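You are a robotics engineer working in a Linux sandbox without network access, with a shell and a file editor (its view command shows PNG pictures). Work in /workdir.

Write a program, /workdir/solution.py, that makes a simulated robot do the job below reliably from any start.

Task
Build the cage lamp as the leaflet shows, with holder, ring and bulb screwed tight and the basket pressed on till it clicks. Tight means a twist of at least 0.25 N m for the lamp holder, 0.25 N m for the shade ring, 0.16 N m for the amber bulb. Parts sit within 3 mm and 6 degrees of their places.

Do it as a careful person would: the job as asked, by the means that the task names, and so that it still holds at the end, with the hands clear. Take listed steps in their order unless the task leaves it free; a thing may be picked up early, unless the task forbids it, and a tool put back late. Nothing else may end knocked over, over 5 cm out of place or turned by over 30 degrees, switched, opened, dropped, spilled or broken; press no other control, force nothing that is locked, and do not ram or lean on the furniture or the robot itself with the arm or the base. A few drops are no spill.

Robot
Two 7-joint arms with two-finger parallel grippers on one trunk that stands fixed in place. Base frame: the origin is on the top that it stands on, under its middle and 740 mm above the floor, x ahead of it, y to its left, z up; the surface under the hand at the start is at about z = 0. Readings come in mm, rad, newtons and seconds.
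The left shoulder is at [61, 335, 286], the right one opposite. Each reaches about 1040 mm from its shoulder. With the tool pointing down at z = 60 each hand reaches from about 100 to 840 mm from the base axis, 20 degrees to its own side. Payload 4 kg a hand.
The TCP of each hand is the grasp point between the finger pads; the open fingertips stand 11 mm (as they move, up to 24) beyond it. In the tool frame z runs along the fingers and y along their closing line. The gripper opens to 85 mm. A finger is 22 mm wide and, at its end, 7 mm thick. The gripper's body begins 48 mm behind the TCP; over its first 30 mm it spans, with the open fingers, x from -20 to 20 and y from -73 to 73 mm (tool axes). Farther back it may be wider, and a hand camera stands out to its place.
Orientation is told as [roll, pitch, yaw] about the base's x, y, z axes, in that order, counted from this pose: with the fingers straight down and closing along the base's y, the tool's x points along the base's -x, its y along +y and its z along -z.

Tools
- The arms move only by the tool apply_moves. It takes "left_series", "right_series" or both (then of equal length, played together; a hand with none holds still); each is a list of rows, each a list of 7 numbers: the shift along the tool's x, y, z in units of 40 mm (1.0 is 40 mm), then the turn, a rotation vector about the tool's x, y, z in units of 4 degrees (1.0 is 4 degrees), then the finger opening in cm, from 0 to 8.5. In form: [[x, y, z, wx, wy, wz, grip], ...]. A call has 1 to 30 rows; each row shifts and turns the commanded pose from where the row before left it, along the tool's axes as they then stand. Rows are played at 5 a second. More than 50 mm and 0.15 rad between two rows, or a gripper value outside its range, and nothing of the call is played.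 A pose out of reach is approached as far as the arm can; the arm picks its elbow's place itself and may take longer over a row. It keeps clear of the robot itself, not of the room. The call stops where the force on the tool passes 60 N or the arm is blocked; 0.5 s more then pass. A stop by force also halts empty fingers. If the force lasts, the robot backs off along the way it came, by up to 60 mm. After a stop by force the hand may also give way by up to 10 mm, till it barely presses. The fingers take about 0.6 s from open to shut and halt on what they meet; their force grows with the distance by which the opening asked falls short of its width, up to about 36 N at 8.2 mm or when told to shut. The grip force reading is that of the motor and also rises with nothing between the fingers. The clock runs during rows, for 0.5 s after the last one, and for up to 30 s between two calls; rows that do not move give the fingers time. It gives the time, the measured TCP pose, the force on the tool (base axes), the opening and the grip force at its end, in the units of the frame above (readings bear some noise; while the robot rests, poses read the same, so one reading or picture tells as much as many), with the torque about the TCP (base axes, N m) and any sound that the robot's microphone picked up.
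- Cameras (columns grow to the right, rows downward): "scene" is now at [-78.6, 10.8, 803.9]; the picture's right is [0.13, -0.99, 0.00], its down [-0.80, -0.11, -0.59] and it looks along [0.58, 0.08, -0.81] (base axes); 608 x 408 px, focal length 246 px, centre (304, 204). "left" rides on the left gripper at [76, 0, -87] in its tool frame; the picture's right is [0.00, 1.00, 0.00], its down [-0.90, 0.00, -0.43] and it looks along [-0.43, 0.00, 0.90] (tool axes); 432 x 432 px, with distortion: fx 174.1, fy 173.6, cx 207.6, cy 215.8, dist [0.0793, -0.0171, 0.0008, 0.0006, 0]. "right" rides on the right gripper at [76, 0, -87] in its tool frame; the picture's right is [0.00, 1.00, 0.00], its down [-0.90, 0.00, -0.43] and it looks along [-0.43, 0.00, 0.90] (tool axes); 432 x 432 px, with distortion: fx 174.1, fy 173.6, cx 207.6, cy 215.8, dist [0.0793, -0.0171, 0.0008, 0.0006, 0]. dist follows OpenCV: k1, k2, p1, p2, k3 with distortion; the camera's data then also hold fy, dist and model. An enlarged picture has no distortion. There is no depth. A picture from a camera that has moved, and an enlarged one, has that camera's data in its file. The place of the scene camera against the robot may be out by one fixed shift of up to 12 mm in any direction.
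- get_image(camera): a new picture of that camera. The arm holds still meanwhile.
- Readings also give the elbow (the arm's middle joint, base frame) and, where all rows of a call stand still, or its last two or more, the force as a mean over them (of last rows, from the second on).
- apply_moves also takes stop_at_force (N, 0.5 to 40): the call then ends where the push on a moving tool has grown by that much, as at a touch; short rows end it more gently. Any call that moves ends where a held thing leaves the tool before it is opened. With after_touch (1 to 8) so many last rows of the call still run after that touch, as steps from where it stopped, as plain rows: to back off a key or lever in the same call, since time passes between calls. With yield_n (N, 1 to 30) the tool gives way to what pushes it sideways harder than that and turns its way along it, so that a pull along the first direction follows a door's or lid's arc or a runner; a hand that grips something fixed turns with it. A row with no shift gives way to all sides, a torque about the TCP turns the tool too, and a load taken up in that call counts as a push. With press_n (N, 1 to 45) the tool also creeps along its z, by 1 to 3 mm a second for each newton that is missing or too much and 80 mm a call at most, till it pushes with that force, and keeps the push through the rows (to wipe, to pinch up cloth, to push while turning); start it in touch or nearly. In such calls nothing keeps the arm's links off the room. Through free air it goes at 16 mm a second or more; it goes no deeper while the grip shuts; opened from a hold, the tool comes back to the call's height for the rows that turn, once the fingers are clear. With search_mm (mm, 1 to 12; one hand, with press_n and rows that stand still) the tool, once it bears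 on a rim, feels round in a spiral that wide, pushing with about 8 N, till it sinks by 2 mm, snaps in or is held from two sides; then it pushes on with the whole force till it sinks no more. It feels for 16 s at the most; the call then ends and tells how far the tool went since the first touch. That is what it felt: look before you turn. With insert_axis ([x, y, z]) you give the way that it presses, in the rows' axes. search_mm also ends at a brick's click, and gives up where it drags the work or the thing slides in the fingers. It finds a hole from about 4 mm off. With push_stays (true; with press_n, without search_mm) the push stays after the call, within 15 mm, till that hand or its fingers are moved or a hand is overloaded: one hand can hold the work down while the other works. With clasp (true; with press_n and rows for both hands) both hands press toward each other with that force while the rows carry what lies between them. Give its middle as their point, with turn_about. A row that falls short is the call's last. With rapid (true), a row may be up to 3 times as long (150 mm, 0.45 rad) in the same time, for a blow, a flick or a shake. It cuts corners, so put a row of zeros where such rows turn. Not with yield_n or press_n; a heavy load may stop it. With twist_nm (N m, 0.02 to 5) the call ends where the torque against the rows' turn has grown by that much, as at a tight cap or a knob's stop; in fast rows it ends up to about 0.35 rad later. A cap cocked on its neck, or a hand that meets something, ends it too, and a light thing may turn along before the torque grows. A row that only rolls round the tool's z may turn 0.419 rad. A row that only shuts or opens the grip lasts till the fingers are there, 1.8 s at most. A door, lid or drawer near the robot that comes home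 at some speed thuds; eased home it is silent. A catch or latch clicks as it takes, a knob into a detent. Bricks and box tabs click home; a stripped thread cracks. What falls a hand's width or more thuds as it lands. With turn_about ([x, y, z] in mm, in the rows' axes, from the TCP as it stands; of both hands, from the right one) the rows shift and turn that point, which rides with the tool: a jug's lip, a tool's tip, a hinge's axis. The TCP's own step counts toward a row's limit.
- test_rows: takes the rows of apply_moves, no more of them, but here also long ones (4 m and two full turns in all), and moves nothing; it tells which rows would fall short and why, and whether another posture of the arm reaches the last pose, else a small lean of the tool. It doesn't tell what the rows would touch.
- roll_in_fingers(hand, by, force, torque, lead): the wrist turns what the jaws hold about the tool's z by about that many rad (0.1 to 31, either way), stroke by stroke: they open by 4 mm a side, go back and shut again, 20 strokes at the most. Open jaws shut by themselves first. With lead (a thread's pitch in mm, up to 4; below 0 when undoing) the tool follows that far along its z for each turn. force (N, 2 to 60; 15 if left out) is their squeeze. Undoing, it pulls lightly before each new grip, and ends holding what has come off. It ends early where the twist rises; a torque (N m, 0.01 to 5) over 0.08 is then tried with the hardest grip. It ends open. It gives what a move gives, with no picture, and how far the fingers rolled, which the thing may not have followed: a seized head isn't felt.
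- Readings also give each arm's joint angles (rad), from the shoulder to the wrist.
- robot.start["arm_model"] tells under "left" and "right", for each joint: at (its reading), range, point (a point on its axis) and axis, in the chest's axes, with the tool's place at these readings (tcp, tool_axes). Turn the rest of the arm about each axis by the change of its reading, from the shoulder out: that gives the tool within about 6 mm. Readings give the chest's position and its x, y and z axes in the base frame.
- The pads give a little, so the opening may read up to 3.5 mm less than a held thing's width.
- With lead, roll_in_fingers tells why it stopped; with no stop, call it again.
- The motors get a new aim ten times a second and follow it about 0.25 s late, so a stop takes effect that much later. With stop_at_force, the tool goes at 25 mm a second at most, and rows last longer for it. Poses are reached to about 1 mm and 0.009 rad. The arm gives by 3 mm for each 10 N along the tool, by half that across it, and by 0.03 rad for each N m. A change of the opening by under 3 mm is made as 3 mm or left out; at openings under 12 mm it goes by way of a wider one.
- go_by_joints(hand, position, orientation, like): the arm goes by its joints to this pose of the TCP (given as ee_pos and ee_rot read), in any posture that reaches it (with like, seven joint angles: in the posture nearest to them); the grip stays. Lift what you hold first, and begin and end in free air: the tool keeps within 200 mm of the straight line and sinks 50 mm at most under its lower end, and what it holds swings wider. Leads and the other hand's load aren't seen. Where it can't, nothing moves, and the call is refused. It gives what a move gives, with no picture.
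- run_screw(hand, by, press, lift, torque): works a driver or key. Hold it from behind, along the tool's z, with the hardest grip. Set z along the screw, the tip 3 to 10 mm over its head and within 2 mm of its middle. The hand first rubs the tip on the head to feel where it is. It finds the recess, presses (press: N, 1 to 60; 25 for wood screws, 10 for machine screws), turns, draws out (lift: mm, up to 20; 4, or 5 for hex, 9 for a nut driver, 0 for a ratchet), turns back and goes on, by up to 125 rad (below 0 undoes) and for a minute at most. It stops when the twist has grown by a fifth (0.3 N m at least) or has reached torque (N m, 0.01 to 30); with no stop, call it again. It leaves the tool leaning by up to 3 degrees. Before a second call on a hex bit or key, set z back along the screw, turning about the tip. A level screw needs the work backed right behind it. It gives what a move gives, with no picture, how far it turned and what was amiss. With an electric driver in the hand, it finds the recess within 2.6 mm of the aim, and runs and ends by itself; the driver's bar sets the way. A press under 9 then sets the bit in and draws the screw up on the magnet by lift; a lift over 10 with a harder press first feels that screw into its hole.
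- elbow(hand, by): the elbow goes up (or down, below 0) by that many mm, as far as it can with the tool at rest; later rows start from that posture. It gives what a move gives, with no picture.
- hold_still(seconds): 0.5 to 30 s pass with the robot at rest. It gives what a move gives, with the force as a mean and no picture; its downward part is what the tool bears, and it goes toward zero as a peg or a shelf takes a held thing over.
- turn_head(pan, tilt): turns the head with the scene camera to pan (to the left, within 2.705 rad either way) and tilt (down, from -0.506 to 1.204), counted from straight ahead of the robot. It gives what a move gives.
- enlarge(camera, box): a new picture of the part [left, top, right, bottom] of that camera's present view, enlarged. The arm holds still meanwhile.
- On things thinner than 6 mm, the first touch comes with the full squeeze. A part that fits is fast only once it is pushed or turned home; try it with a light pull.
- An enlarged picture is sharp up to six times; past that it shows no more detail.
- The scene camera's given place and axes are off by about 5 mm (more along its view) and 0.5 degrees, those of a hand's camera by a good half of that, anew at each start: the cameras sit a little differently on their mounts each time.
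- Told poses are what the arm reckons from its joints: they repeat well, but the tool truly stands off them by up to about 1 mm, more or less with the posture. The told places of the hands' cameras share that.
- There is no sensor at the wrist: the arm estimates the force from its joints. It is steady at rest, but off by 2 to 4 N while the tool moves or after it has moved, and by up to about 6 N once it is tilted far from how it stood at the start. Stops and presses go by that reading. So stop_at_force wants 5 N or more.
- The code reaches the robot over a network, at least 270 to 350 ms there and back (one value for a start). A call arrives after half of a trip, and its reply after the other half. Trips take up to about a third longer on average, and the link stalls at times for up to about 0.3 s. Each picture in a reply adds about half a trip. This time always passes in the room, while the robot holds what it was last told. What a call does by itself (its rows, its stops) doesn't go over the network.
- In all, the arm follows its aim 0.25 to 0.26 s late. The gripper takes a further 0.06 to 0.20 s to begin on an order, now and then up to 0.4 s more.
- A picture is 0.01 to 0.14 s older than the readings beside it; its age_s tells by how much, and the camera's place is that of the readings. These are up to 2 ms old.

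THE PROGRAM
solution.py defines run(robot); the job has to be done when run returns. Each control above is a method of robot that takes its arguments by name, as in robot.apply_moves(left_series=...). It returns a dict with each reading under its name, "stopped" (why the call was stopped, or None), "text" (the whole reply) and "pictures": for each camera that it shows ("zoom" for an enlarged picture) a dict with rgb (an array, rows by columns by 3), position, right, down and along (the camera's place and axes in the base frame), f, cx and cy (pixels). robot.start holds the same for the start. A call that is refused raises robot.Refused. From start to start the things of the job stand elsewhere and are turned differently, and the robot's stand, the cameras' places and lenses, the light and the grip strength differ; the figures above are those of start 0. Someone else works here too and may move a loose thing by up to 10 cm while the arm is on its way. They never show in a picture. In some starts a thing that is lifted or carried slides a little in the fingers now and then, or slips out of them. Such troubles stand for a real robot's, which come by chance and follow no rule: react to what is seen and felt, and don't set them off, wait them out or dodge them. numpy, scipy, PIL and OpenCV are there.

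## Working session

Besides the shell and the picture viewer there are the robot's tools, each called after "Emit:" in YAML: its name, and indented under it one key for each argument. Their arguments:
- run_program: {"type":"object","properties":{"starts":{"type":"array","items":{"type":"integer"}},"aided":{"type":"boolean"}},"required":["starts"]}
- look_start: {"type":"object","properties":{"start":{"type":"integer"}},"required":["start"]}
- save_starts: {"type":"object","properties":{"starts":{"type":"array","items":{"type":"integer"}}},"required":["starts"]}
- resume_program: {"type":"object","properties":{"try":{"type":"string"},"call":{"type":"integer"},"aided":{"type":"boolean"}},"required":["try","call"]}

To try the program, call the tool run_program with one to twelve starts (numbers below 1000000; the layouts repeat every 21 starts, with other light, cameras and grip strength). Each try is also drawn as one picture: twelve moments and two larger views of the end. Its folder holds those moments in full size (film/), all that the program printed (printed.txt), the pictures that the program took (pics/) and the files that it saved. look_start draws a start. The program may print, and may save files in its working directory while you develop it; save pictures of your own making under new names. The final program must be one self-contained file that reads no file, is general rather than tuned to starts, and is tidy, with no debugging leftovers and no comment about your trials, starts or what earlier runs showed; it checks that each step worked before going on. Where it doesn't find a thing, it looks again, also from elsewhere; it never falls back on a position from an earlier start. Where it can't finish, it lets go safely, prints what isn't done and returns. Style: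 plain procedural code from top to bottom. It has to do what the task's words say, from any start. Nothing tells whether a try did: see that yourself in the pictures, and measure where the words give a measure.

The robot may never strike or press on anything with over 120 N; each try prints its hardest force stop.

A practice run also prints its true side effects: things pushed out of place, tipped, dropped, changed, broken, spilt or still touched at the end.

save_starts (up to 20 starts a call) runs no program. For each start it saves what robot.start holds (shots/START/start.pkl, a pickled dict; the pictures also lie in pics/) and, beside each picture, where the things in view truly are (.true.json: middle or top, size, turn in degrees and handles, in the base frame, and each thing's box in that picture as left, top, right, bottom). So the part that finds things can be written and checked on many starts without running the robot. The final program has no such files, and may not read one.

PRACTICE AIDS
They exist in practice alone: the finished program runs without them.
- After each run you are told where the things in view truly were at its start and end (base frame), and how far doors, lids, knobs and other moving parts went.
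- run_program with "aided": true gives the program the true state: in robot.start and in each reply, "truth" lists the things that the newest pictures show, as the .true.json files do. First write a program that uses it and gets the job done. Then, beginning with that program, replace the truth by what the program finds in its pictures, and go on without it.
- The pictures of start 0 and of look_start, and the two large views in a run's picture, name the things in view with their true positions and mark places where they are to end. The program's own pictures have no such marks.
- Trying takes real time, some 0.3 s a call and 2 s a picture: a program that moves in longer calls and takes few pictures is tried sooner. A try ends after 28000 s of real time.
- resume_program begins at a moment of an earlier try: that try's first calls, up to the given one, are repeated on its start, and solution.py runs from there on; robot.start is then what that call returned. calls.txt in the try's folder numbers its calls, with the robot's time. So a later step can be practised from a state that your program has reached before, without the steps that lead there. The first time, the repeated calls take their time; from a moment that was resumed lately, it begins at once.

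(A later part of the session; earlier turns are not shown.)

```bash
cd /workdir; cat dev/p2.py
```

```text
# ---------------------------------------------------------------- pictures

def make_view(camera, raw):
    """A picture with its camera's pose, set right by what is known of the camera's mount."""
    told = (np.array(raw["position"], float),
            Rot.from_matrix(np.array([raw["right"], raw["down"], raw["along"]], float).T).as_matrix())
    return dict(camera=camera, rgb=raw["rgb"], f=raw["f"], centre=np.array([raw["cx"], raw["cy"]]) - 0.5, told=told,
                eye=compose(told, W["mount"][camera]), clear=np.ones(raw["rgb"].shape[:2], np.uint8))


def project(view, points):
    v = local(view["eye"], np.asarray(points, float))
    return v[..., :2] / np.maximum(v[..., 2:], 1.0) * view["f"] + view["centre"]


def sample(image, pixels):
    pixels = np.clip(pixels, -9, 9999).astype(np.float32)
    flat = pixels.reshape(len(pixels), -1, 2)
    values = cv2.remap(image, flat[..., 0], flat[..., 1], cv2.INTER_LINEAR)
    return values.reshape(pixels.shape[:-1] + image.shape[2:])


def colours(rgb):
    """Lightness, warmth and greenness of each pixel."""
    r, g, b = np.moveaxis(np.log(cv2.GaussianBlur(rgb.astype(np.float32), (0, 0), 0.7) + 4), 2, 0)
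    return np.dstack([(r + g + b) / 3, r - b, g - (r + b) / 2])


def table_colour(view):
    """The camera's own rendering of the wooden top, against which all colours are judged."""
    pixels = project(view, grid(np.array([380.0, 0, 0]), 400, 8))
    return np.median(sample(colours(view["rgb"]), pixels)[sample(view["clear"], pixels) > 0], 0)


def ramp(value, none, full):
    return np.clip((value - none) / (full - none), 0, 1)


def prepare(view):
    """Add how much each pixel looks like each material, and the smoothed picture in which edges are sought."""
    reference = W["table"][view["camera"]]
    light, warm, green = np.moveaxis(colours(view["rgb"]) - reference, 2, 0)
    view["looks"] = np.array([
        ramp(light, -0.2, -0.55) * ramp(warm, 0.3, 0.1) * ramp(warm, -0.65, -0.45),
        ramp(warm, -0.07, -0.13) * ramp(light, -0.6, -0.3),
        ramp(warm, 0.24, 0.36) * ramp(green, -0.06, 0.0),
        ramp(light + 4 * green - 0.9 * warm, 0.22, 0.38) * ramp(warm, -0.1, -0.04),
        ramp(warm + 2 * green, 0.06, 0.14) * ramp(light, -0.5, -0.3)], np.float32)
    view["smooth"] = cv2.GaussianBlur(view["rgb"].astype(np.float32) / (0.8 * np.exp(reference[0])), (0, 0), 0.9)
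    return view


def hand_view(hand, point=None, half=0.0):
    """A picture by a hand's camera: all of its view, or the part within half mm of a point."""
    box = [0, 0, 432, 432]
    if point is not None:
        lens = W["lens"][hand]
        v = local(compose(tool(hand), lens["pose"]), point)
        slope = v[:2] / max(v[2], 1.0)
        square = slope @ slope
        radial = 1 + lens["dist"][0] * min(square, 3) + lens["dist"][1] * min(square, 3) ** 2
        side = int(np.clip(half * lens["f"] / max(v[2], 1.0) * np.sqrt(1 + square), 36, 216))
        x, y = np.clip(slope * radial * lens["f"] + lens["centre"], side, 432 - side).astype(int)
        box = [int(x - side), int(y - side), int(x + side), int(y + side)]
    view = make_view(hand, call("enlarge", camera=hand, box=box)["pictures"]["zoom"])
    for block in hand_blocks(opening(hand))[:9]:
        hide(view, place(tool(hand), block))
    if hand not in W["table"]:
        W["table"][hand] = table_colour(view)
    return prepare(view)


def hide(view, points):
    """Mark the part of a picture that a convex thing covers."""
    hull = cv2.convexHull(np.round(np.clip(project(view, points), -9000, 9000)).astype(np.int32))
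    cv2.fillConvexPoly(view["clear"], hull, 0)


def scene_view():
    """The whole work place from the head, pieced together from enlarged pictures."""
    view = make_view("scene", call("get_image", camera="scene")["pictures"]["scene"])
    W["table"].setdefault("scene", table_colour(view))
    size = np.array(view["rgb"].shape[1::-1])
    pixels = project(view, grid(np.array([480.0, 0, 30]), 540, 20))
    low, high = np.clip(pixels.min(0), 0, size), np.clip(pixels.max(0), 0, size)
    tile = size * min(1.0, ((high - low) / size).max() / 2.8)
    scale = size[0] / tile[0]
    canvas = cv2.resize(view["rgb"], None, fx=scale, fy=scale, interpolation=cv2.INTER_LINEAR)
    f, centre = view["f"] * scale, (view["centre"] + 0.5) * scale - 0.5
    counts = np.ceil((high - low) / tile * 1.03).astype(int)
    for top in np.linspace(low[1], high[1] - tile[1], counts[1]):
        for left in np.linspace(low[0], high[0] - tile[0], counts[0]):
            box = [int(max(v, 0)) for v in (left, top, left + tile[0], top + tile[1])]
            piece = make_view("scene", call("enlarge", camera="scene", box=box)["pictures"]["zoom"])
            ratio = f / piece["f"]
            cv2.warpAffine(piece["rgb"], np.c_[np.eye(2) * ratio, centre - piece["centre"] * ratio],
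                           canvas.shape[1::-1], canvas, borderMode=cv2.BORDER_TRANSPARENT)
    view.update(rgb=canvas, f=f, centre=centre, clear=np.ones(canvas.shape[:2], np.uint8))
    return prepare(view)


# ---------------------------------------------------------------- finding things by their colours

def sheet(corner, across, up, material):
    """Template of a rectangle: points inside its border, and points just outside."""
    points = []
    for inset in (5, 25, -5, -14):
        u, v = inset / np.linalg.norm(across), inset / np.linalg.norm(up)
        frame = np.array([(u, v), (1 - u, v), (1 - u, 1 - v), (u, 1 - v), (u, v)])
        points.append(along(corner + frame @ np.array([across, up], float), 16))
    inside = np.vstack(points[:2])
    return inside, np.full(len(inside), material), np.vstack(points[2:])


def template(name, eye):
    """Points on a thing with their materials, and points just beside it, as seen from an eye in its frame."""
    if kind(name) == "board":
        return sheet((-120, -160, BOARD_TOP), (240, 0, 0), (0, 320, 0), WOOD)
    if name == "leaflet":
        sheets = sheet((-210, -97, 2), (420, 0, 0), (0, 152, 263), WHITE), sheet((-210, -97, 2), (420, 0, 0),
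                                                                                 (0, 194, 0), WHITE)
        return [np.concatenate(both) for both in zip(*sheets)]
    shape = W["shapes"][kind(name)]
    size, sight = shape["size"], unit(shape["middle"] - eye)
    screen = Rot.align_vectors([sight], [UP])[0].as_matrix()
    spots = shape["middle"] + grid(np.zeros(3), size * 1.15 + 6, min(size / 8, 3.7)) @ screen.T
    rays = spots[:, None] + unit(spots - eye)[:, None] * np.arange(-size - 6, size + 6, 1.3)[:, None]
    skin = lookup(shape["skin"], rays)
    gap = skin.min(1)
    on, beside = gap < -0.4, (gap > 2.5) & (gap < 7.5)
    inside = rays[on, (skin[on] < -0.4).argmax(1)]
    return inside, lookup(shape["paint"], inside).round().astype(int) - 1, rays[beside, skin[beside].argmin(1)]


def match(view, pattern, axes, origins, most=150):
    """For each origin, how well a template agrees with the picture, from -1 to 1."""
    inside, materials, outside = pattern
    chance = np.random.default_rng(0)
    some = chance.permutation(len(inside))[:most]
    inside, materials, outside = inside[some], materials[some], chance.permutation(outside)[:most]
    shifts = local(view["eye"], origins).astype(np.float32)
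    v = shifts[:, None] + (np.vstack([inside, outside]) @ axes.T @ view["eye"][1]).astype(np.float32)
    pixels = v[..., :2] / np.maximum(v[..., 2:], 1) * np.float32(view["f"]) + (view["centre"] + 0.5).astype(np.float32)
    x, y = pixels[..., 0].astype(np.int32), pixels[..., 1].astype(np.int32)
    height, width = view["clear"].shape
    seen = (x >= 0) & (x < width) & (y >= 0) & (y < height)
    index = np.where(seen, y * width + x, 0)
    seen &= view["clear"].ravel()[index] > 0
    looks, count = view["looks"].reshape(5, -1), len(inside)
    good = (looks[materials, index[:, :count]] * seen[:, :count]).sum(1)
    bad = (np.max([looks[m][index[:, count:]] for m in set(materials)], 0) * seen[:, count:]).sum(1)
    return (good / np.maximum(seen[:, :count].sum(1), 0.6 * count)
            - bad / np.maximum(seen[:, count:].sum(1), 0.3 * len(outside)))


def rests(name):
    """The poses in which a thing may lie with its middle over the origin; the leaflet and boards face the robot."""
    if kind(name) in ("board", "leaflet"):
        return [(np.zeros(3), about_z(a)) for a in np.radians(np.arange(6, 180, 6))]
    poses = []
    for lean in RESTS[name]:
        for bearing in range(0, 360, 15 if lean > 30 else 60) if lean % 180 else (0,):
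            axes = about_z(np.radians(bearing)) @ turn([0, np.radians(lean), 0])
            origin = -axes @ W["shapes"][name]["middle"]
            origin[2] = 0 if name == "lamp" else BOARD_TOP / 2 - lowest(name, (np.zeros(3), axes))
            poses.append((origin, axes))
    return poses


def oddness(name, pose):
    """How much better than a usual pose this one has to match before it is believed."""
    if name == "bulb" or tilt(pose) < 0.1:
        return 0.0
    return 0.12 if tilt(pose) > (1.0 if name == "cup" else 2.5) and name != "stem" else 0.02


def scores(view, name, poses, spots, most=150):
    """The match of each of the poses, shifted to each of the spots."""
    mean = spots.mean(0)
    return np.array([match(view, template(name, local((origin + mean, axes), view["eye"][0])), axes, origin + spots,
                           most) for origin, axes in poses])


def rim_points(name, pose, loops=None):
    """Points on the circles of a turned thing."""
    corners = W["shapes"][kind(name)]["corners"] if loops is None else loops
    a = np.radians(np.arange(0, 360, 20))
    return place(pose, np.vstack([np.c_[r * np.cos(a), r * np.sin(a), z + 0 * a] for r, z in corners]))


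def without_others(view, name):
    """The picture with the other known things marked, so that none of them is taken for this one."""
    view = dict(view, clear=view["clear"].copy())
    for other, pose in W["poses"].items():
        if other != name and kind(other) in W["shapes"] and kind(other) != "peg":
            for loop in W["shapes"][kind(other)]["loops"]:
                if loop[:, 0].max() < 60:
                    hide(view, rim_points(other, pose, loop))
    return view


def search(view, name, centre, reach, count=3):
    """The best places for a thing within reach of a point; for each, its poses there as (match, pose), best first."""
    view, poses = without_others(view, name), rests(name)
    pitch = 5 if kind(name) in W["shapes"] else 12
    spots = grid(centre * [1, 1, 0], reach, pitch)
    for other, limit in (("lamp", 70), ("leaflet", 90)):
        if other in W["poses"] and other != name:
            spots = spots[np.linalg.norm(spots - W["poses"][other][0], axis=1) > limit]
    if not len(spots):
        return []
    inside, materials, _ = template(name, local((poses[0][0] + spots.mean(0), poses[0][1]), view["eye"][0]))
    hint = match(view, (inside, materials, inside[:1] + UP * 5000), poses[0][1], poses[0][0] + spots, 40)
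    spots = spots[np.argsort(-hint)[:6000 if len(poses) < 30 else 3000]]
    rough = scores(view, name, poses, spots, 40).max(0)
    places = []
    for _ in range(count):
        spot = spots[rough.argmax()]
        rough[np.linalg.norm(spots - spot, axis=1) < pitch * 8] = -2
        near = grid(spot, pitch * 2, pitch / 3)
        fine = scores(view, name, poses, near)
        found = [(row.max() - oddness(name, (origin, axes)), (origin + near[row.argmax()], axes))
                 for row, (origin, axes) in zip(fine, poses)]
        places.append(sorted(found, key=lambda f: -f[0]))
    return sorted(places, key=lambda found: -found[0][0])


def nudge(view, name, pose, reach):
    """The best match within reach of a pose, and the pose there."""
    turns = (0,) if kind(name) in W["shapes"] else np.radians(np.arange(-4, 4.5))
    poses = [(pose[0], about_z(a) @ pose[1]) for a in turns]
    shifts = grid(np.zeros(3), reach, reach / 8)
    table = scores(view, name, poses, shifts, 300) - 0.03 * (np.linalg.norm(shifts, axis=1) / reach) ** 2
    i, j = np.unravel_index(table.argmax(), table.shape)
    return table[i, j], (poses[i][0] + shifts[j], poses[i][1])


# ---------------------------------------------------------------- measuring things by their edges

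def outline(shape, eye, pitch):
    """The visible edges of a turned shape from an eye in its frame, as points and tangents."""
    radial, bearing = np.hypot(*eye[:2]) + 1e-6, np.arctan2(eye[1], eye[0])
    rows = []
    for loop in shape["loops"]:
        runs = np.roll(loop, -1, 0) - loop
        normals = unit(runs[:, ::-1] * [1, -1])
        for i, (r, z) in enumerate(loop):
            if r > 0:
                a = np.linspace(0, 2 * np.pi, max(12, int(2 * np.pi * r / pitch)), endpoint=False)
                before, after = [n[0] * (radial * np.cos(a - bearing) - r) + n[1] * (eye[2] - z) > 0
                                 for n in (normals[i - 1], normals[i])]
                a = a[(before != after) | (before & (normals[i - 1] @ normals[i] < 0.8))]
                rows.append(np.c_[a, np.tile([r, z, 0, 1, 0], (len(a), 1))])
            count = int(np.linalg.norm(runs[i]) / pitch + 0.5)
            if normals[i, 0] > 0.05 and count:
                cosine = (r - normals[i, 1] * (eye[2] - z) / normals[i, 0]) / radial
                spots = loop[i] + (np.arange(count)[:, None] + 0.5) / count * runs[i]
                for side in (1, -1) if abs(cosine) < 1 else ():
                    rows.append(np.c_[np.full(count, bearing + side * np.arccos(cosine)), spots,
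                                      np.tile([runs[i, 0], 0, runs[i, 1]], (count, 1))])
    rows = np.vstack(rows)
    spin = turn(np.outer(rows[:, 0], UP))
    points = np.einsum("nij,nj->ni", spin, np.c_[rows[:, 1], 0 * rows[:, 1], rows[:, 2]])
    tangents = np.einsum("nij,nj->ni", spin, unit(rows[:, 3:]))
    steps = np.r_[np.arange(0.6, 12, 0.6), np.arange(12, 2 * shape["size"] + 12, 1.2)]
    free = lookup(shape["skin"], points[:, None] + unit(eye - points)[:, None] * steps[:, None]).min(1) > -0.2
    return points[free], tangents[free]


def find_edges(view, pixels, normals, span):
    """How far along each normal the likeliest edge lies, in pixels, and how strong it is."""
    steps = np.arange(-span - 2, span + 3)
    lines = pixels[:, None] + normals[:, None] * steps[:, None]
    profile = np.mean([sample(view["smooth"], lines + k * (normals[:, ::-1] * [1, -1])[:, None])
                       for k in (-1.5, 0, 1.5)], 0)
    slope = np.linalg.norm(profile[:, 2:] - profile[:, :-2], axis=2) / 2
    left, mid, right = slope[:, :-2], slope[:, 1:-1], slope[:, 2:]
    peaks = (mid >= left) & (mid > right) & (sample(view["clear"], lines)[:, 2:-2] > 0)
    best = (peaks * mid / (mid + 0.04) * np.exp(-0.5 * (steps[2:-2] / (0.6 * span)) ** 2)).argmax(1)
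    a, b, c, found = [values[np.arange(len(best)), best] for values in (left, mid, right, peaks)]
    return steps[best + 2] + np.clip(0.5 * (a - c) / np.minimum(a - 2 * b + c, -1e-6), -0.5, 0.5), b * found


def fit(view, name, pose, spread, frame=np.eye(3), start=3.0):
    """Bring a thing's outline onto the picture's edges; returns the share of it that lies on edges, and the pose.

    spread says how far it may shift along and turn about the frame's axes; start is the first search's width in mm.
    """
    shape, spread = W["shapes"][name], np.maximum(spread, 1e-5)
    scale = view["f"] / np.linalg.norm(middle(name, pose) - view["eye"][0])
    inner = cv2.erode(view["clear"], np.ones((9, 9), np.uint8), borderValue=0)
    total, share = np.zeros(6), 0.0
    for span in np.geomspace(max(start * scale, 4), 3, 8).round().astype(int):
        points, tangents = outline(shape, local(pose, view["eye"][0]), max(shape["size"] / 25, 3 / scale))
        points, tangents = place(pose, points), tangents @ pose[1].T
        seen = sample(inner, project(view, points)) > 0
        if seen.sum() < 20:
            return 0.0, pose
        points, tangents = points[seen], tangents[seen]
        pixels = project(view, points)
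        normals = unit(project(view, points + 0.1 * tangents) - pixels)[:, ::-1] * [1, -1]
        offsets, strength = find_edges(view, pixels, normals, span)
        pivot = middle(name, pose)
        moves = [axis + 0 * points for axis in frame.T] + [np.cross(axis, points - pivot) for axis in frame.T]
        slopes = np.array([((project(view, points + 0.001 * m) - pixels) * normals).sum(1) * 1000 for m in moves]).T
        trust = strength ** 2 / (strength ** 2 + 0.02 ** 2)
        step = np.zeros(6)
        for _ in range(4):
            weights = trust / (1 + ((offsets - slopes @ step) / (0.3 * span)) ** 2) ** 2 / 4
            step = np.linalg.solve(slopes.T * weights @ slopes + np.diag(spread ** -2.0),
                                   slopes.T @ (weights * offsets) - total / spread ** 2)
        total += step
        spin = turn(frame @ step[3:])
        pose = pivot + frame @ step[:3] + spin @ (pose[0] - pivot), spin @ pose[1]
        share = np.mean(trust * np.exp(-0.5 * ((offsets - slopes @ step) / max(1.2, 0.35 * scale)) ** 2))
    return share, pose


def with_spokes(view, name, pose):
    """The pose turned about its axis so that x points along a spoke, or on the lamp toward a screw."""
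    count = 2 if name == "lamp" else 6
    wire = along([(34, 42), (36, 42)] if name == "lamp" else SPOKES[name], 3)
    angles = np.radians(np.arange(360))
    pixels = project(view, place(pose, np.stack([np.outer(np.cos(angles), wire[:, 0]),
                                                 np.outer(np.sin(angles), wire[:, 0]),
                                                 np.tile(wire[:, 1], (360, 1))], -1)))
    seen = sample(view["clear"], pixels) > 0
    light = sample(view["smooth"], pixels).mean(-1)
    light = ((light - np.median(light[seen] if seen.any() else light)) * seen).mean(1).reshape(count, -1).mean(0)
    light = sum(np.roll(light, k) * (3 - abs(k)) for k in range(-2, 3))
    return pose[0], pose[1] @ about_z(angles[light.argmax() if name == "lamp" else light.argmin()])


def levelled(pose):
    """The same pose of a turned thing, with its y level."""
    axis = pose[1][:, 2]
    return pose[0], about_z(np.arctan2(axis[1], axis[0])) @ turn([0, tilt(pose), 0])


def measure(view, name, centre):
    """The quality and pose of a loose part that a close picture shows near a point."""
    places = search(view, name, centre, 12, 1)
    results, tried = [(0.0, None)], []
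    for _, pose in places[0] if places else ():
        if len(tried) < 7 and all(pose[1][:, 2] @ axis < 0.96 for axis in tried):
            tried.append(pose[1][:, 2])
            share, pose = fit(view, name, pose, [5, 5, 5, 0.2, 0.2, 0], start=4)
            colour = scores(view, name, [pose], np.zeros((1, 3)))[0, 0]
            results.append((share + 0.5 * colour - oddness(name, pose), pose))
    quality, pose = max(results, key=lambda result: result[0])
    if pose is None:
        return quality, pose
    if name in ("stem", "ring") and tilt(pose) > np.pi / 2:
        pose = flipped(name, pose)
    if tilt(pose) < 0.06 and lowest(name, pose) < 15:
        standing = [fit(view, name, upright(view, name, pose, level), [3, 3, 0, 0, 0, 0], start=1.5)
                    for level in (0, BOARD_TOP)]
        share, stands = max(standing, key=lambda result: result[0])
        if share > 0.9 * fit(view, name, pose, np.zeros(6), start=0)[0]:
            pose = stands
    pose = levelled(pose) if tilt(pose) > 1e-3 else (pose[0], np.eye(3))
    return quality, with_spokes(view, name, pose) if name in SPOKES else pose


def flipped(name, pose):
    """The pose of a part that is alike at both ends, taken from its other end."""
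    return place(pose, 2 * W["shapes"][name]["middle"]), pose[1] * [1, -1, -1]


def upright(view, name, pose, level):
    """The pose in which a part that stands on a level looks most as it does in this one."""
    eye, centre, rise = view["eye"][0], middle(name, pose), W["shapes"][name]["middle"]
    return eye + (centre - eye) * (level + rise[2] - eye[2]) / (centre[2] - eye[2]) - rise, np.eye(3)
```

```bash
cd /workdir; cat dev/p3.py
```

```text
# ---------------------------------------------------------------- planning

def chain(hand, q):
    """For each posture: the joints' places and axes, and the tool's place and axes."""
    arm, q = W["arm"][hand], np.atleast_2d(q)
    R, t = np.tile(np.eye(3), (len(q), 1, 1)), np.tile(arm["chest"], (len(q), 1))
    points, axes = np.zeros((2, len(q), 7, 3))
    for j in range(7):
        points[:, j], axes[:, j] = R @ arm["point"][j] + t, R @ arm["axis"][j]
        R = R @ turn(np.outer(q[:, j] - arm["at"][j], arm["axis"][j]))
        t = points[:, j] - R @ arm["point"][j]
    return points, axes, R @ arm["tcp"] + t, R @ arm["tool_axes"].T


def postures(hand, positions, frames):
    """Elbow-up postures for tool poses, and by how many mm each of them misses."""
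    low, high = W["arm"][hand]["range"].T + np.array([[0.1, 0.1, 0.1, 0.2, 0.1, 0.06, 0.0]]) * [[1], [-0.4]]
    q = np.tile([0, 0.6, 0, 1.4, 0, 1.2, 0], (len(positions), 1))
    for _ in range(30):
        points, axes, p, R = chain(hand, q)
        error = np.hstack([(positions - p) / 300, frames[:, :, 2] - R[:, :, 2]])
        slopes = np.concatenate([np.cross(axes, p[:, None] - points) / 300, np.cross(axes, R[:, None, :, 2])], 2)
        slopes[:, 6] = 0
        miss = np.linalg.norm(error, axis=1, keepdims=True)
        damped = slopes.transpose(0, 2, 1) @ slopes + 2e-3 * np.eye(6)
        step = slopes @ np.linalg.solve(damped, (error * np.minimum(1, 0.4 / (miss + 1e-9)))[..., None])
        q = np.clip(q + step[..., 0], low, high)
    x, wanted = R[:, :, 0], frames[:, :, 0]
    q[:, 6] = np.arctan2((np.cross(x, wanted) * axes[:, 6]).sum(1), (x * wanted).sum(1))
    return q, 300 * miss[:, 0]


def hand_points(width):
    """Points on the hand's surface in the tool frame, closest together at the fingertips."""
    points = []
    for i, block in enumerate(hand_blocks(width)):
        pitch = (6, 9, 14, 22)[i % 4] if i < 8 else 28
        shares = [np.linspace(0, 1, int(np.ceil(np.linalg.norm(block[k] - block[0]) / pitch)) + 1) for k in (4, 2, 1)]
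        cube = np.stack(np.meshgrid(*shares), -1).reshape(-1, 3)
        cube = cube[(cube % 1 == 0).any(1)]
        points.append(np.einsum("na,nb,nc,abcd->nd", *[np.c_[1 - s, s] for s in cube.T], block.reshape(2, 2, 2, 3)))
    return np.vstack(points)


def gaps(points, skip=(), floor_bonus=0.0):
    """How far points are from the top and from all things, 40 mm at the most.

    The top and the boards count as floor_bonus lower, for fingertips that are meant to come close to them.
    """
    flat = points.reshape(-1, 3)
    gap = np.minimum(flat[:, 2] + floor_bonus, 40)
    for name, pose in W["poses"].items():
        if name not in skip:
            size = W["shapes"][kind(name)]["size"] + 40 if kind(name) not in BLOCKS else 400
            top = {"board": 50, "leaflet": 320}.get(kind(name), middle(name, pose)[2] + min(size, 170))
            near = np.flatnonzero(flat[:, 2] < top)
            near = near[np.abs(flat[near, :2] - middle(name, pose)[:2]).max(1) < size]
            raised = flat[near] + UP * (floor_bonus if kind(name) == "board" else 0)
            gap[near] = np.minimum(gap[near], distance(name, pose, raised))
    return gap.reshape(points.shape[:-1])


def hand_gaps(positions, frames, points, skip=(), floor_bonus=0.0):
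    """For each tool pose, the least gap of the points that ride with the tool."""
    return np.concatenate([np.zeros(0)] + [
        gaps(positions[i:i + 300, None] + points @ frames[i:i + 300].transpose(0, 2, 1), skip, floor_bonus).min(1)
        for i in range(0, len(positions), 300)])


def arm_points(hand, q):
    """Points along the middle of the upper arm, forearm and hand."""
    points, _, p, R = chain(hand, q)
    corners = np.stack([points[:, 1], points[:, 3], points[:, 5], p - 60 * R[:, :, 2]], 1)
    shares = np.linspace(0.15, 1, 6)[:, None, None, None]
    return (corners[:, :-1] * (1 - shares) + corners[:, 1:] * shares).transpose(1, 2, 0, 3).reshape(len(p), -1, 3)


def arm_gaps(hand, q):
    """For each posture, how far the arm stays from the things, the other arm, the head's post and its own shoulder."""
    own = arm_points(hand, q)
    other = arm_points(HANDS[hand == "left"], joints(HANDS[hand == "left"]))[0]
    apart = np.linalg.norm(own[:, :, None] - other, axis=3).min((1, 2)) - 170
    post = np.linalg.norm(own[:, :, :2] + [30, 0], axis=2).min(1) - 170
    shoulder = np.linalg.norm(own[:, 11:, :2] - W["arm"][hand]["point"][1, :2], axis=2).min(1) - 135
    things = np.min([gaps(own[:, :12] + 48 * side).min(1) for side in np.r_[np.eye(3), -np.eye(3)]], 0) - 10
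    return np.min([apart, post, shoulder, things], 0)


def holds(name):
    """The ways to hold a part: the hand's lean from the part's axis in degrees, a cost, and the part's pose in it."""
    width, (y, z), depths = GRIPS[name]
    ways = []
    for lean in range(0, 136, 15):
        for side in (1, -1) if lean else (1,):
            axes = turn([0, side * np.radians(lean), 0]) * [1, -1, -1]
            for offset in {y, -y}:
                for rank, depth in enumerate(depths):
                    held = UP * (finger_reach(width) - depth) - axes @ [0, offset, z], axes
                    if distance(name, held, hand_points(width + 8)).min() > 1.5:
                        ways.append((lean, rank + (0.5 if side < 0 else 0), held))
    return ways


def turns(name, pose):
    """A pose turned about its own axis in all the ways that come to the same."""
    poses = [(pose[0], pose[1] @ about_z(a)) for a in np.radians(np.arange(0, 360, 60 if name in SPOKES else 15))]
    return poses + [flipped(name, p) for p in poses if name in ("stem", "ring") and tilt(pose) > 0.6]


def rate(hands, name, helds, targets, back=90.0):
    """Rate having the part at each target, held in each way by each hand, with fingers that open there.

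    Returns (cost, hand, index of the way, tool pose, opening) for those that the arm reaches freely, cheapest first.
    """
    width = GRIPS[name][0]
    pairs = [(i, compose(target, inverse(held))) for i, held in enumerate(helds) for target in targets]
    pairs = [pair for pair in pairs if pair[1][1][2, 2] < 0.1]
    if not pairs:
        return []
    ways, p, R = (np.array(column) for column in zip(*[(i, *pose) for i, pose in pairs]))
    keep = hand_gaps(p, R, hand_points(width), [name]) > 0.7
    ways, p, R = ways[keep], p[keep], R[keep]
    room, openings = np.full(len(p), -1.0), np.zeros(len(p))
    for play in (5, 10):
        points = hand_points(width + 2 * play)
        gap = np.min([hand_gaps(p + shift, R, points, [name], 6) for shift in (0, -30 * R[:, :, 2], 30 * UP)], 0)
        gap = np.minimum(gap, play * 0.9) * (hand_gaps(p, R, points, [name]) > 0.5)
        openings[gap > room], room = width + 2 * play, np.maximum(gap, room)
    keep = room > 1
    keep[keep] = hand_gaps(p[keep] - back * R[keep, :, 2], R[keep], hand_points(width + 20), [name]) > 8
    ways, p, R, room, openings = ways[keep], p[keep], R[keep], room[keep], openings[keep]
    rated = []
    for hand in hands if len(p) else ():
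        q, miss = postures(hand, np.vstack([p, p - back * R[:, :, 2], p + 60 * UP]), np.vstack([R, R, R]))
        good = ((miss < 1) & (np.abs(q[:, 6]) < 2.85) & (arm_gaps(hand, q) > 0)).reshape(3, -1).all(0)
        q = q.reshape(3, -1, 7)
        good &= np.ptp(q, axis=0).max(1) < 0.9
        cost = (6 / room + 0.3 * np.abs(q[1] - joints(hand)).max(1) + 1.5 * (1 + R[:, 2, 2]) + 6 * R[:, 2, 1] ** 2
                + 3 * ramp(q[:, :, 3].min(0), 0.7, 0.2) + 3 * ramp(np.abs(q[:, :, 5]).max(0), 1.75, 2.05)
                + 2 * ramp(np.abs(q[:, :, 5]).min(0), 0.3, 0.0) + ramp(np.abs(q[0, :, 6]), 2.4, 2.85))
        rated += [(cost[i], hand, ways[i], (p[i], R[i]), openings[i]) for i in np.flatnonzero(good)]
    return sorted(rated, key=lambda option: option[0])


def on_lamp(height):
    origin, axes = W["poses"]["lamp"]
    return origin + UP * height, axes


def may_go_on(name, lean):
    """Whether a part that is held with this lean, in degrees, can be put on the lamp."""
    return lean <= (92 if name == "bulb" else 5)


def plan_take(name, shunned):
    """The best way to take a part: one that can put it on, else one that can stand it up, else any.

    Returns the hand, the tool's pose, the opening and the part's pose in the hand; None if there is no way.
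    """
    ways = holds(name)
    options = rate(HANDS, name, [way[2] for way in ways], turns(name, W["poses"][name]))
    direct = sorted({option[2] for option in options if may_go_on(name, ways[option[2]][0])})
    later = {}
    for cost, hand, i, _, _ in rate(HANDS, name, [ways[i][2] for i in direct], turns(name, on_lamp(STEPS[name][0]))):
        later.setdefault((hand, direct[i]), cost)
    totals = []
    for cost, hand, i, pose, _ in options:
        lean = ways[i][0]
        cost += later.get((hand, i), 15 + (lean / 25) ** 2 if lean <= 75 and name != "bulb" else 35 + lean / 40)
        cost += sum(8 for old in shunned if np.linalg.norm(old[0] - pose[0]) < 15 and angle_between(old[1], pose[1]) < 0.4)
        totals.append(cost + ways[i][1] + (0 if hand == W["busy"] else 1.5))
    if not options:
        return None
    _, hand, i, pose, width = options[np.argmin(totals)]
    return hand, pose, width, ways[i][2]


def plan_look(point, away, hands=HANDS):
    """A hand and a free tool pose from which its camera looks at a point from about that far away."""
    frames = np.array([about_z(a) @ turn([0, lean, 0]) @ about_z(b) @ DOWN_TOOL for lean in (0, 0.35, 0.7)
                       for a in np.radians(np.arange(0, 360, 30 if lean else 360))
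                       for b in np.radians(np.arange(0, 360, 45))])
    positions = point - frames @ (CAMERA_AT + unit([-0.25, 0, 1]) * away)
    free = hand_gaps(positions, frames, hand_points(85)) > 25
    best = (np.inf, None, None)
    for hand in hands:
        q, miss = postures(hand, positions, frames)
        cost = 0.3 * np.abs(q - joints(hand)).max(1) + 4 * (1 + frames[:, 2, 2]) + (hand != W["busy"])
        cost[~free | (miss > 1) | (np.abs(q[:, 6]) > 2.85) | (arm_gaps(hand, q) < 0)] = np.inf
        if cost.min() < best[0]:
            best = cost.min(), hand, (positions[cost.argmin()], frames[cost.argmin()])
    return best[1:]


def free_spots(hand, name):
    """Level places with room around them, well on the table and in easy reach of the hand."""
    flats = [(pose, BLOCKS[kind(other)]) for other, pose in W["poses"].items() if kind(other) in BLOCKS]
    corners = [place(pose, (x, y, 0))[:2] for pose, (half, side) in flats for x in (-half, half) for y, _ in side[:2]]
    table = cv2.convexHull(np.float32(corners + [(60, 400), (60, -400)]))
    shoulder, size = W["arm"][hand]["point"][1], W["shapes"][name]["size"]
    spots = grid(np.array([450.0, 0, 0]), 500, 20)
    spots = spots[[cv2.pointPolygonTest(table, tuple(spot[:2]), True) > size + 25 for spot in spots]]
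    for other, pose in W["poses"].items():
        if kind(other) == "board":
            edge = (np.abs(local(pose, spots)[:, :2]) - [120, 160]).max(1)
            spots[edge < 0, 2] = BOARD_TOP
            spots = spots[np.abs(edge) > size + 8]
    room = np.min([distance(other, pose, spots + UP * rise) for other, pose in W["poses"].items()
                   for rise in (5, 40, 130) if other != name and kind(other) != "board"], 0) - size
    worth = np.minimum(room, 110) - 0.3 * np.abs(np.linalg.norm((spots - shoulder)[:, :2], axis=1) - 470)
    worth[room < 20] = -np.inf
    chosen = []
    while len(chosen) < 5 and len(worth) and worth.max() > -np.inf:
        chosen.append(spots[worth.argmax()])
        worth[np.linalg.norm(spots - chosen[-1], axis=1) < 70] = -np.inf
    return chosen


def plan_rest(hand, name, held):
    """The tool's pose and opening with which to set a part down: standing if it can be, else lying."""
    lying = [lean for lean in RESTS[name] if 70 < lean < 110][:2 if name == "holder" else 1]
    for leans in ([0] * (name != "bulb"), lying):
        for spot in free_spots(hand, name):
            targets = []
            for lean in leans:
                for bearing in range(0, 360, 20 if lean else 360):
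                    axes = about_z(np.radians(bearing)) @ turn([0, np.radians(lean), 0])
                    origin = spot - axes @ W["shapes"][name]["middle"] * [1, 1, 0]
                    poses = turns(name, (origin - UP * lowest(name, (np.zeros(3), axes)), axes))
                    targets += poses[::12] if lean else poses
            options = rate([hand], name, [held], targets)
            if options:
                return options[0][3:]
    raise Trouble(f"there is no place to set the {name} down")


def plan_route(hand, pose):
    """Postures through which the arm gets to a tool pose without meeting anything."""
    start, (goal, miss) = joints(hand), postures(hand, pose[0][None], pose[1][None])
    if miss[0] > 2:
        raise Trouble(f"the {hand} hand does not reach that far")
    points, skip = hand_points(max(opening(hand), 10))[::2], []
    if W["held"]:
        points, skip = np.vstack([points, rim_points(*W["held"])]), [W["held"][0]]
    here, goal = tool(hand), goal[0]
    routes = [[goal]]
    for rise in (0, 60, 130, 220, 320):
        height = max(here[0][2], pose[0][2]) + rise
        vias = postures(hand, np.array([[*end[0][:2], height] for end in (here, pose)]), np.array([here[1], pose[1]]))[0]
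        vias[:, 6] = start[6], goal[6]
        routes += [[vias[0], goal], [vias[1], goal], [*vias, goal]]
    routes += [[*route[:1], np.r_[W["parked"][hand][:6], (start[6] + goal[6]) / 2], *route[1:]] for route in routes[3::3]]
    for route in routes:
        q = along([start] + route, 0.06)
        _, _, p, R = chain(hand, q)
        gap = np.minimum(hand_gaps(p, R, points, skip), arm_gaps(hand, q) + 15)
        if gap.min() >= min(15, gap[0] - 1, gap[-1] - 1):
            return route
    raise Trouble(f"the {hand} hand has no free way")


# ---------------------------------------------------------------- moving

def after_move(hand, reply):
    """Note where a stopped move left the hand, and give up what was being done if the part is gone."""
    if reply["stopped"]:
        W["aim"][hand] = tool(hand)
    if W["held"] and hand == W["busy"] and abs(opening(hand) - GRIPS[W["held"][0]][0]) > 6 - 4 * (W["held"][0] == "crown"):
        name, held = W["held"]
        W["held"], W["poses"][name] = None, (place(tool(hand), held[0]) * [1, 1, 0], np.eye(3))
        raise Trouble(f"the {name} slipped out of the fingers")
    return reply


def play(hand, poses, widths=None, **options):
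    """Lead the tool through poses, one for each row."""
    rows, before = [], W["aim"][hand]
    for pose, width in zip(poses, widths or [W["grip"][hand]] * len(poses)):
        shift, spin = compose(inverse(before), pose)
        rows.append([*map(float, shift / 40), *map(float, Rot.from_matrix(spin).as_rotvec(degrees=True) / 4),
                     float(width) / 10])
        before, W["grip"][hand] = pose, width
    W["aim"][hand] = before
    return after_move(hand, call("apply_moves", **{hand + "_series": rows}, **options))


def line(hand, position, axes=None, speed=100.0, **options):
    """Move the tool straight to a pose, easing in and out unless it is to stop at a touch."""
    start, frame = W["aim"][hand]
    spin = np.zeros(3) if axes is None else Rot.from_matrix(frame.T @ axes).as_rotvec()
    count = int(np.clip(np.ceil(5 * max(np.linalg.norm(position - start) / speed, np.linalg.norm(spin) / 0.3)), 1, 30))
    shares = np.arange(1, count + 1) / count
    if not options:
        shares = shares ** 2 * (3 - 2 * shares)
    return play(hand, [(start + (position - start) * s, frame @ turn(spin * s)) for s in shares], **options)


def feel(hand, position, force=7.0):
    """Move slowly toward a position; tells whether something was touched on the way."""
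    return bool(line(hand, position, speed=25, stop_at_force=force)["stopped"])


def grip(hand, width):
    if width != W["grip"][hand]:
        play(hand, [W["aim"][hand]], [min(width, 85)])


def swing(hand, q, pose=None, splits=2):
    """Go by the joints to a posture, in shorter legs if the robot refuses the whole."""
    if pose is None:
        pose = [values[0] for values in chain(hand, q)[2:]]
    try:
        reply = call("go_by_joints", hand=hand, position=pose[0].tolist(), like=q.tolist(),
                     orientation=Rot.from_matrix(pose[1] @ DOWN_TOOL).as_euler("xyz").tolist())
    except W["robot"].Refused as refusal:
        if not splits:
            raise Trouble(f"the {hand} arm refused to move: {refusal}")
        swing(hand, (joints(hand) + q) / 2, None, splits - 1)
        return swing(hand, q, pose, splits - 1)
    W["aim"][hand] = pose
    if after_move(hand, reply)["stopped"]:
        raise Trouble(f"the {hand} arm was stopped on its way")


def travel(hand, pose):
    """Bring a hand to a pose in free air, with the other one out of the way."""
    if W["busy"] not in (None, hand):
        park()
    W["busy"] = hand
    *vias, goal = plan_route(hand, pose)
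    for q in vias:
        swing(hand, q)
    swing(hand, goal, pose)


def parking_pose(hand):
    return np.array([300.0, 520.0 if hand == "left" else -520.0, 390.0]), about_z(np.pi) @ DOWN_TOOL


def park():
    """Take the working hand up and aside."""
    if W["busy"]:
        travel(W["busy"], parking_pose(W["busy"]))
        W["busy"] = None


def back_off(hand, way=60.0):
    """Draw the hand back along its fingers, and take its pose anew now that nothing pushes it."""
    position, axes = W["aim"][hand]
    line(hand, position - way * axes[:, 2], speed=70)
    if np.linalg.norm(tool(hand)[0] - W["aim"][hand][0]) > 2:
        W["aim"][hand] = tool(hand)
```

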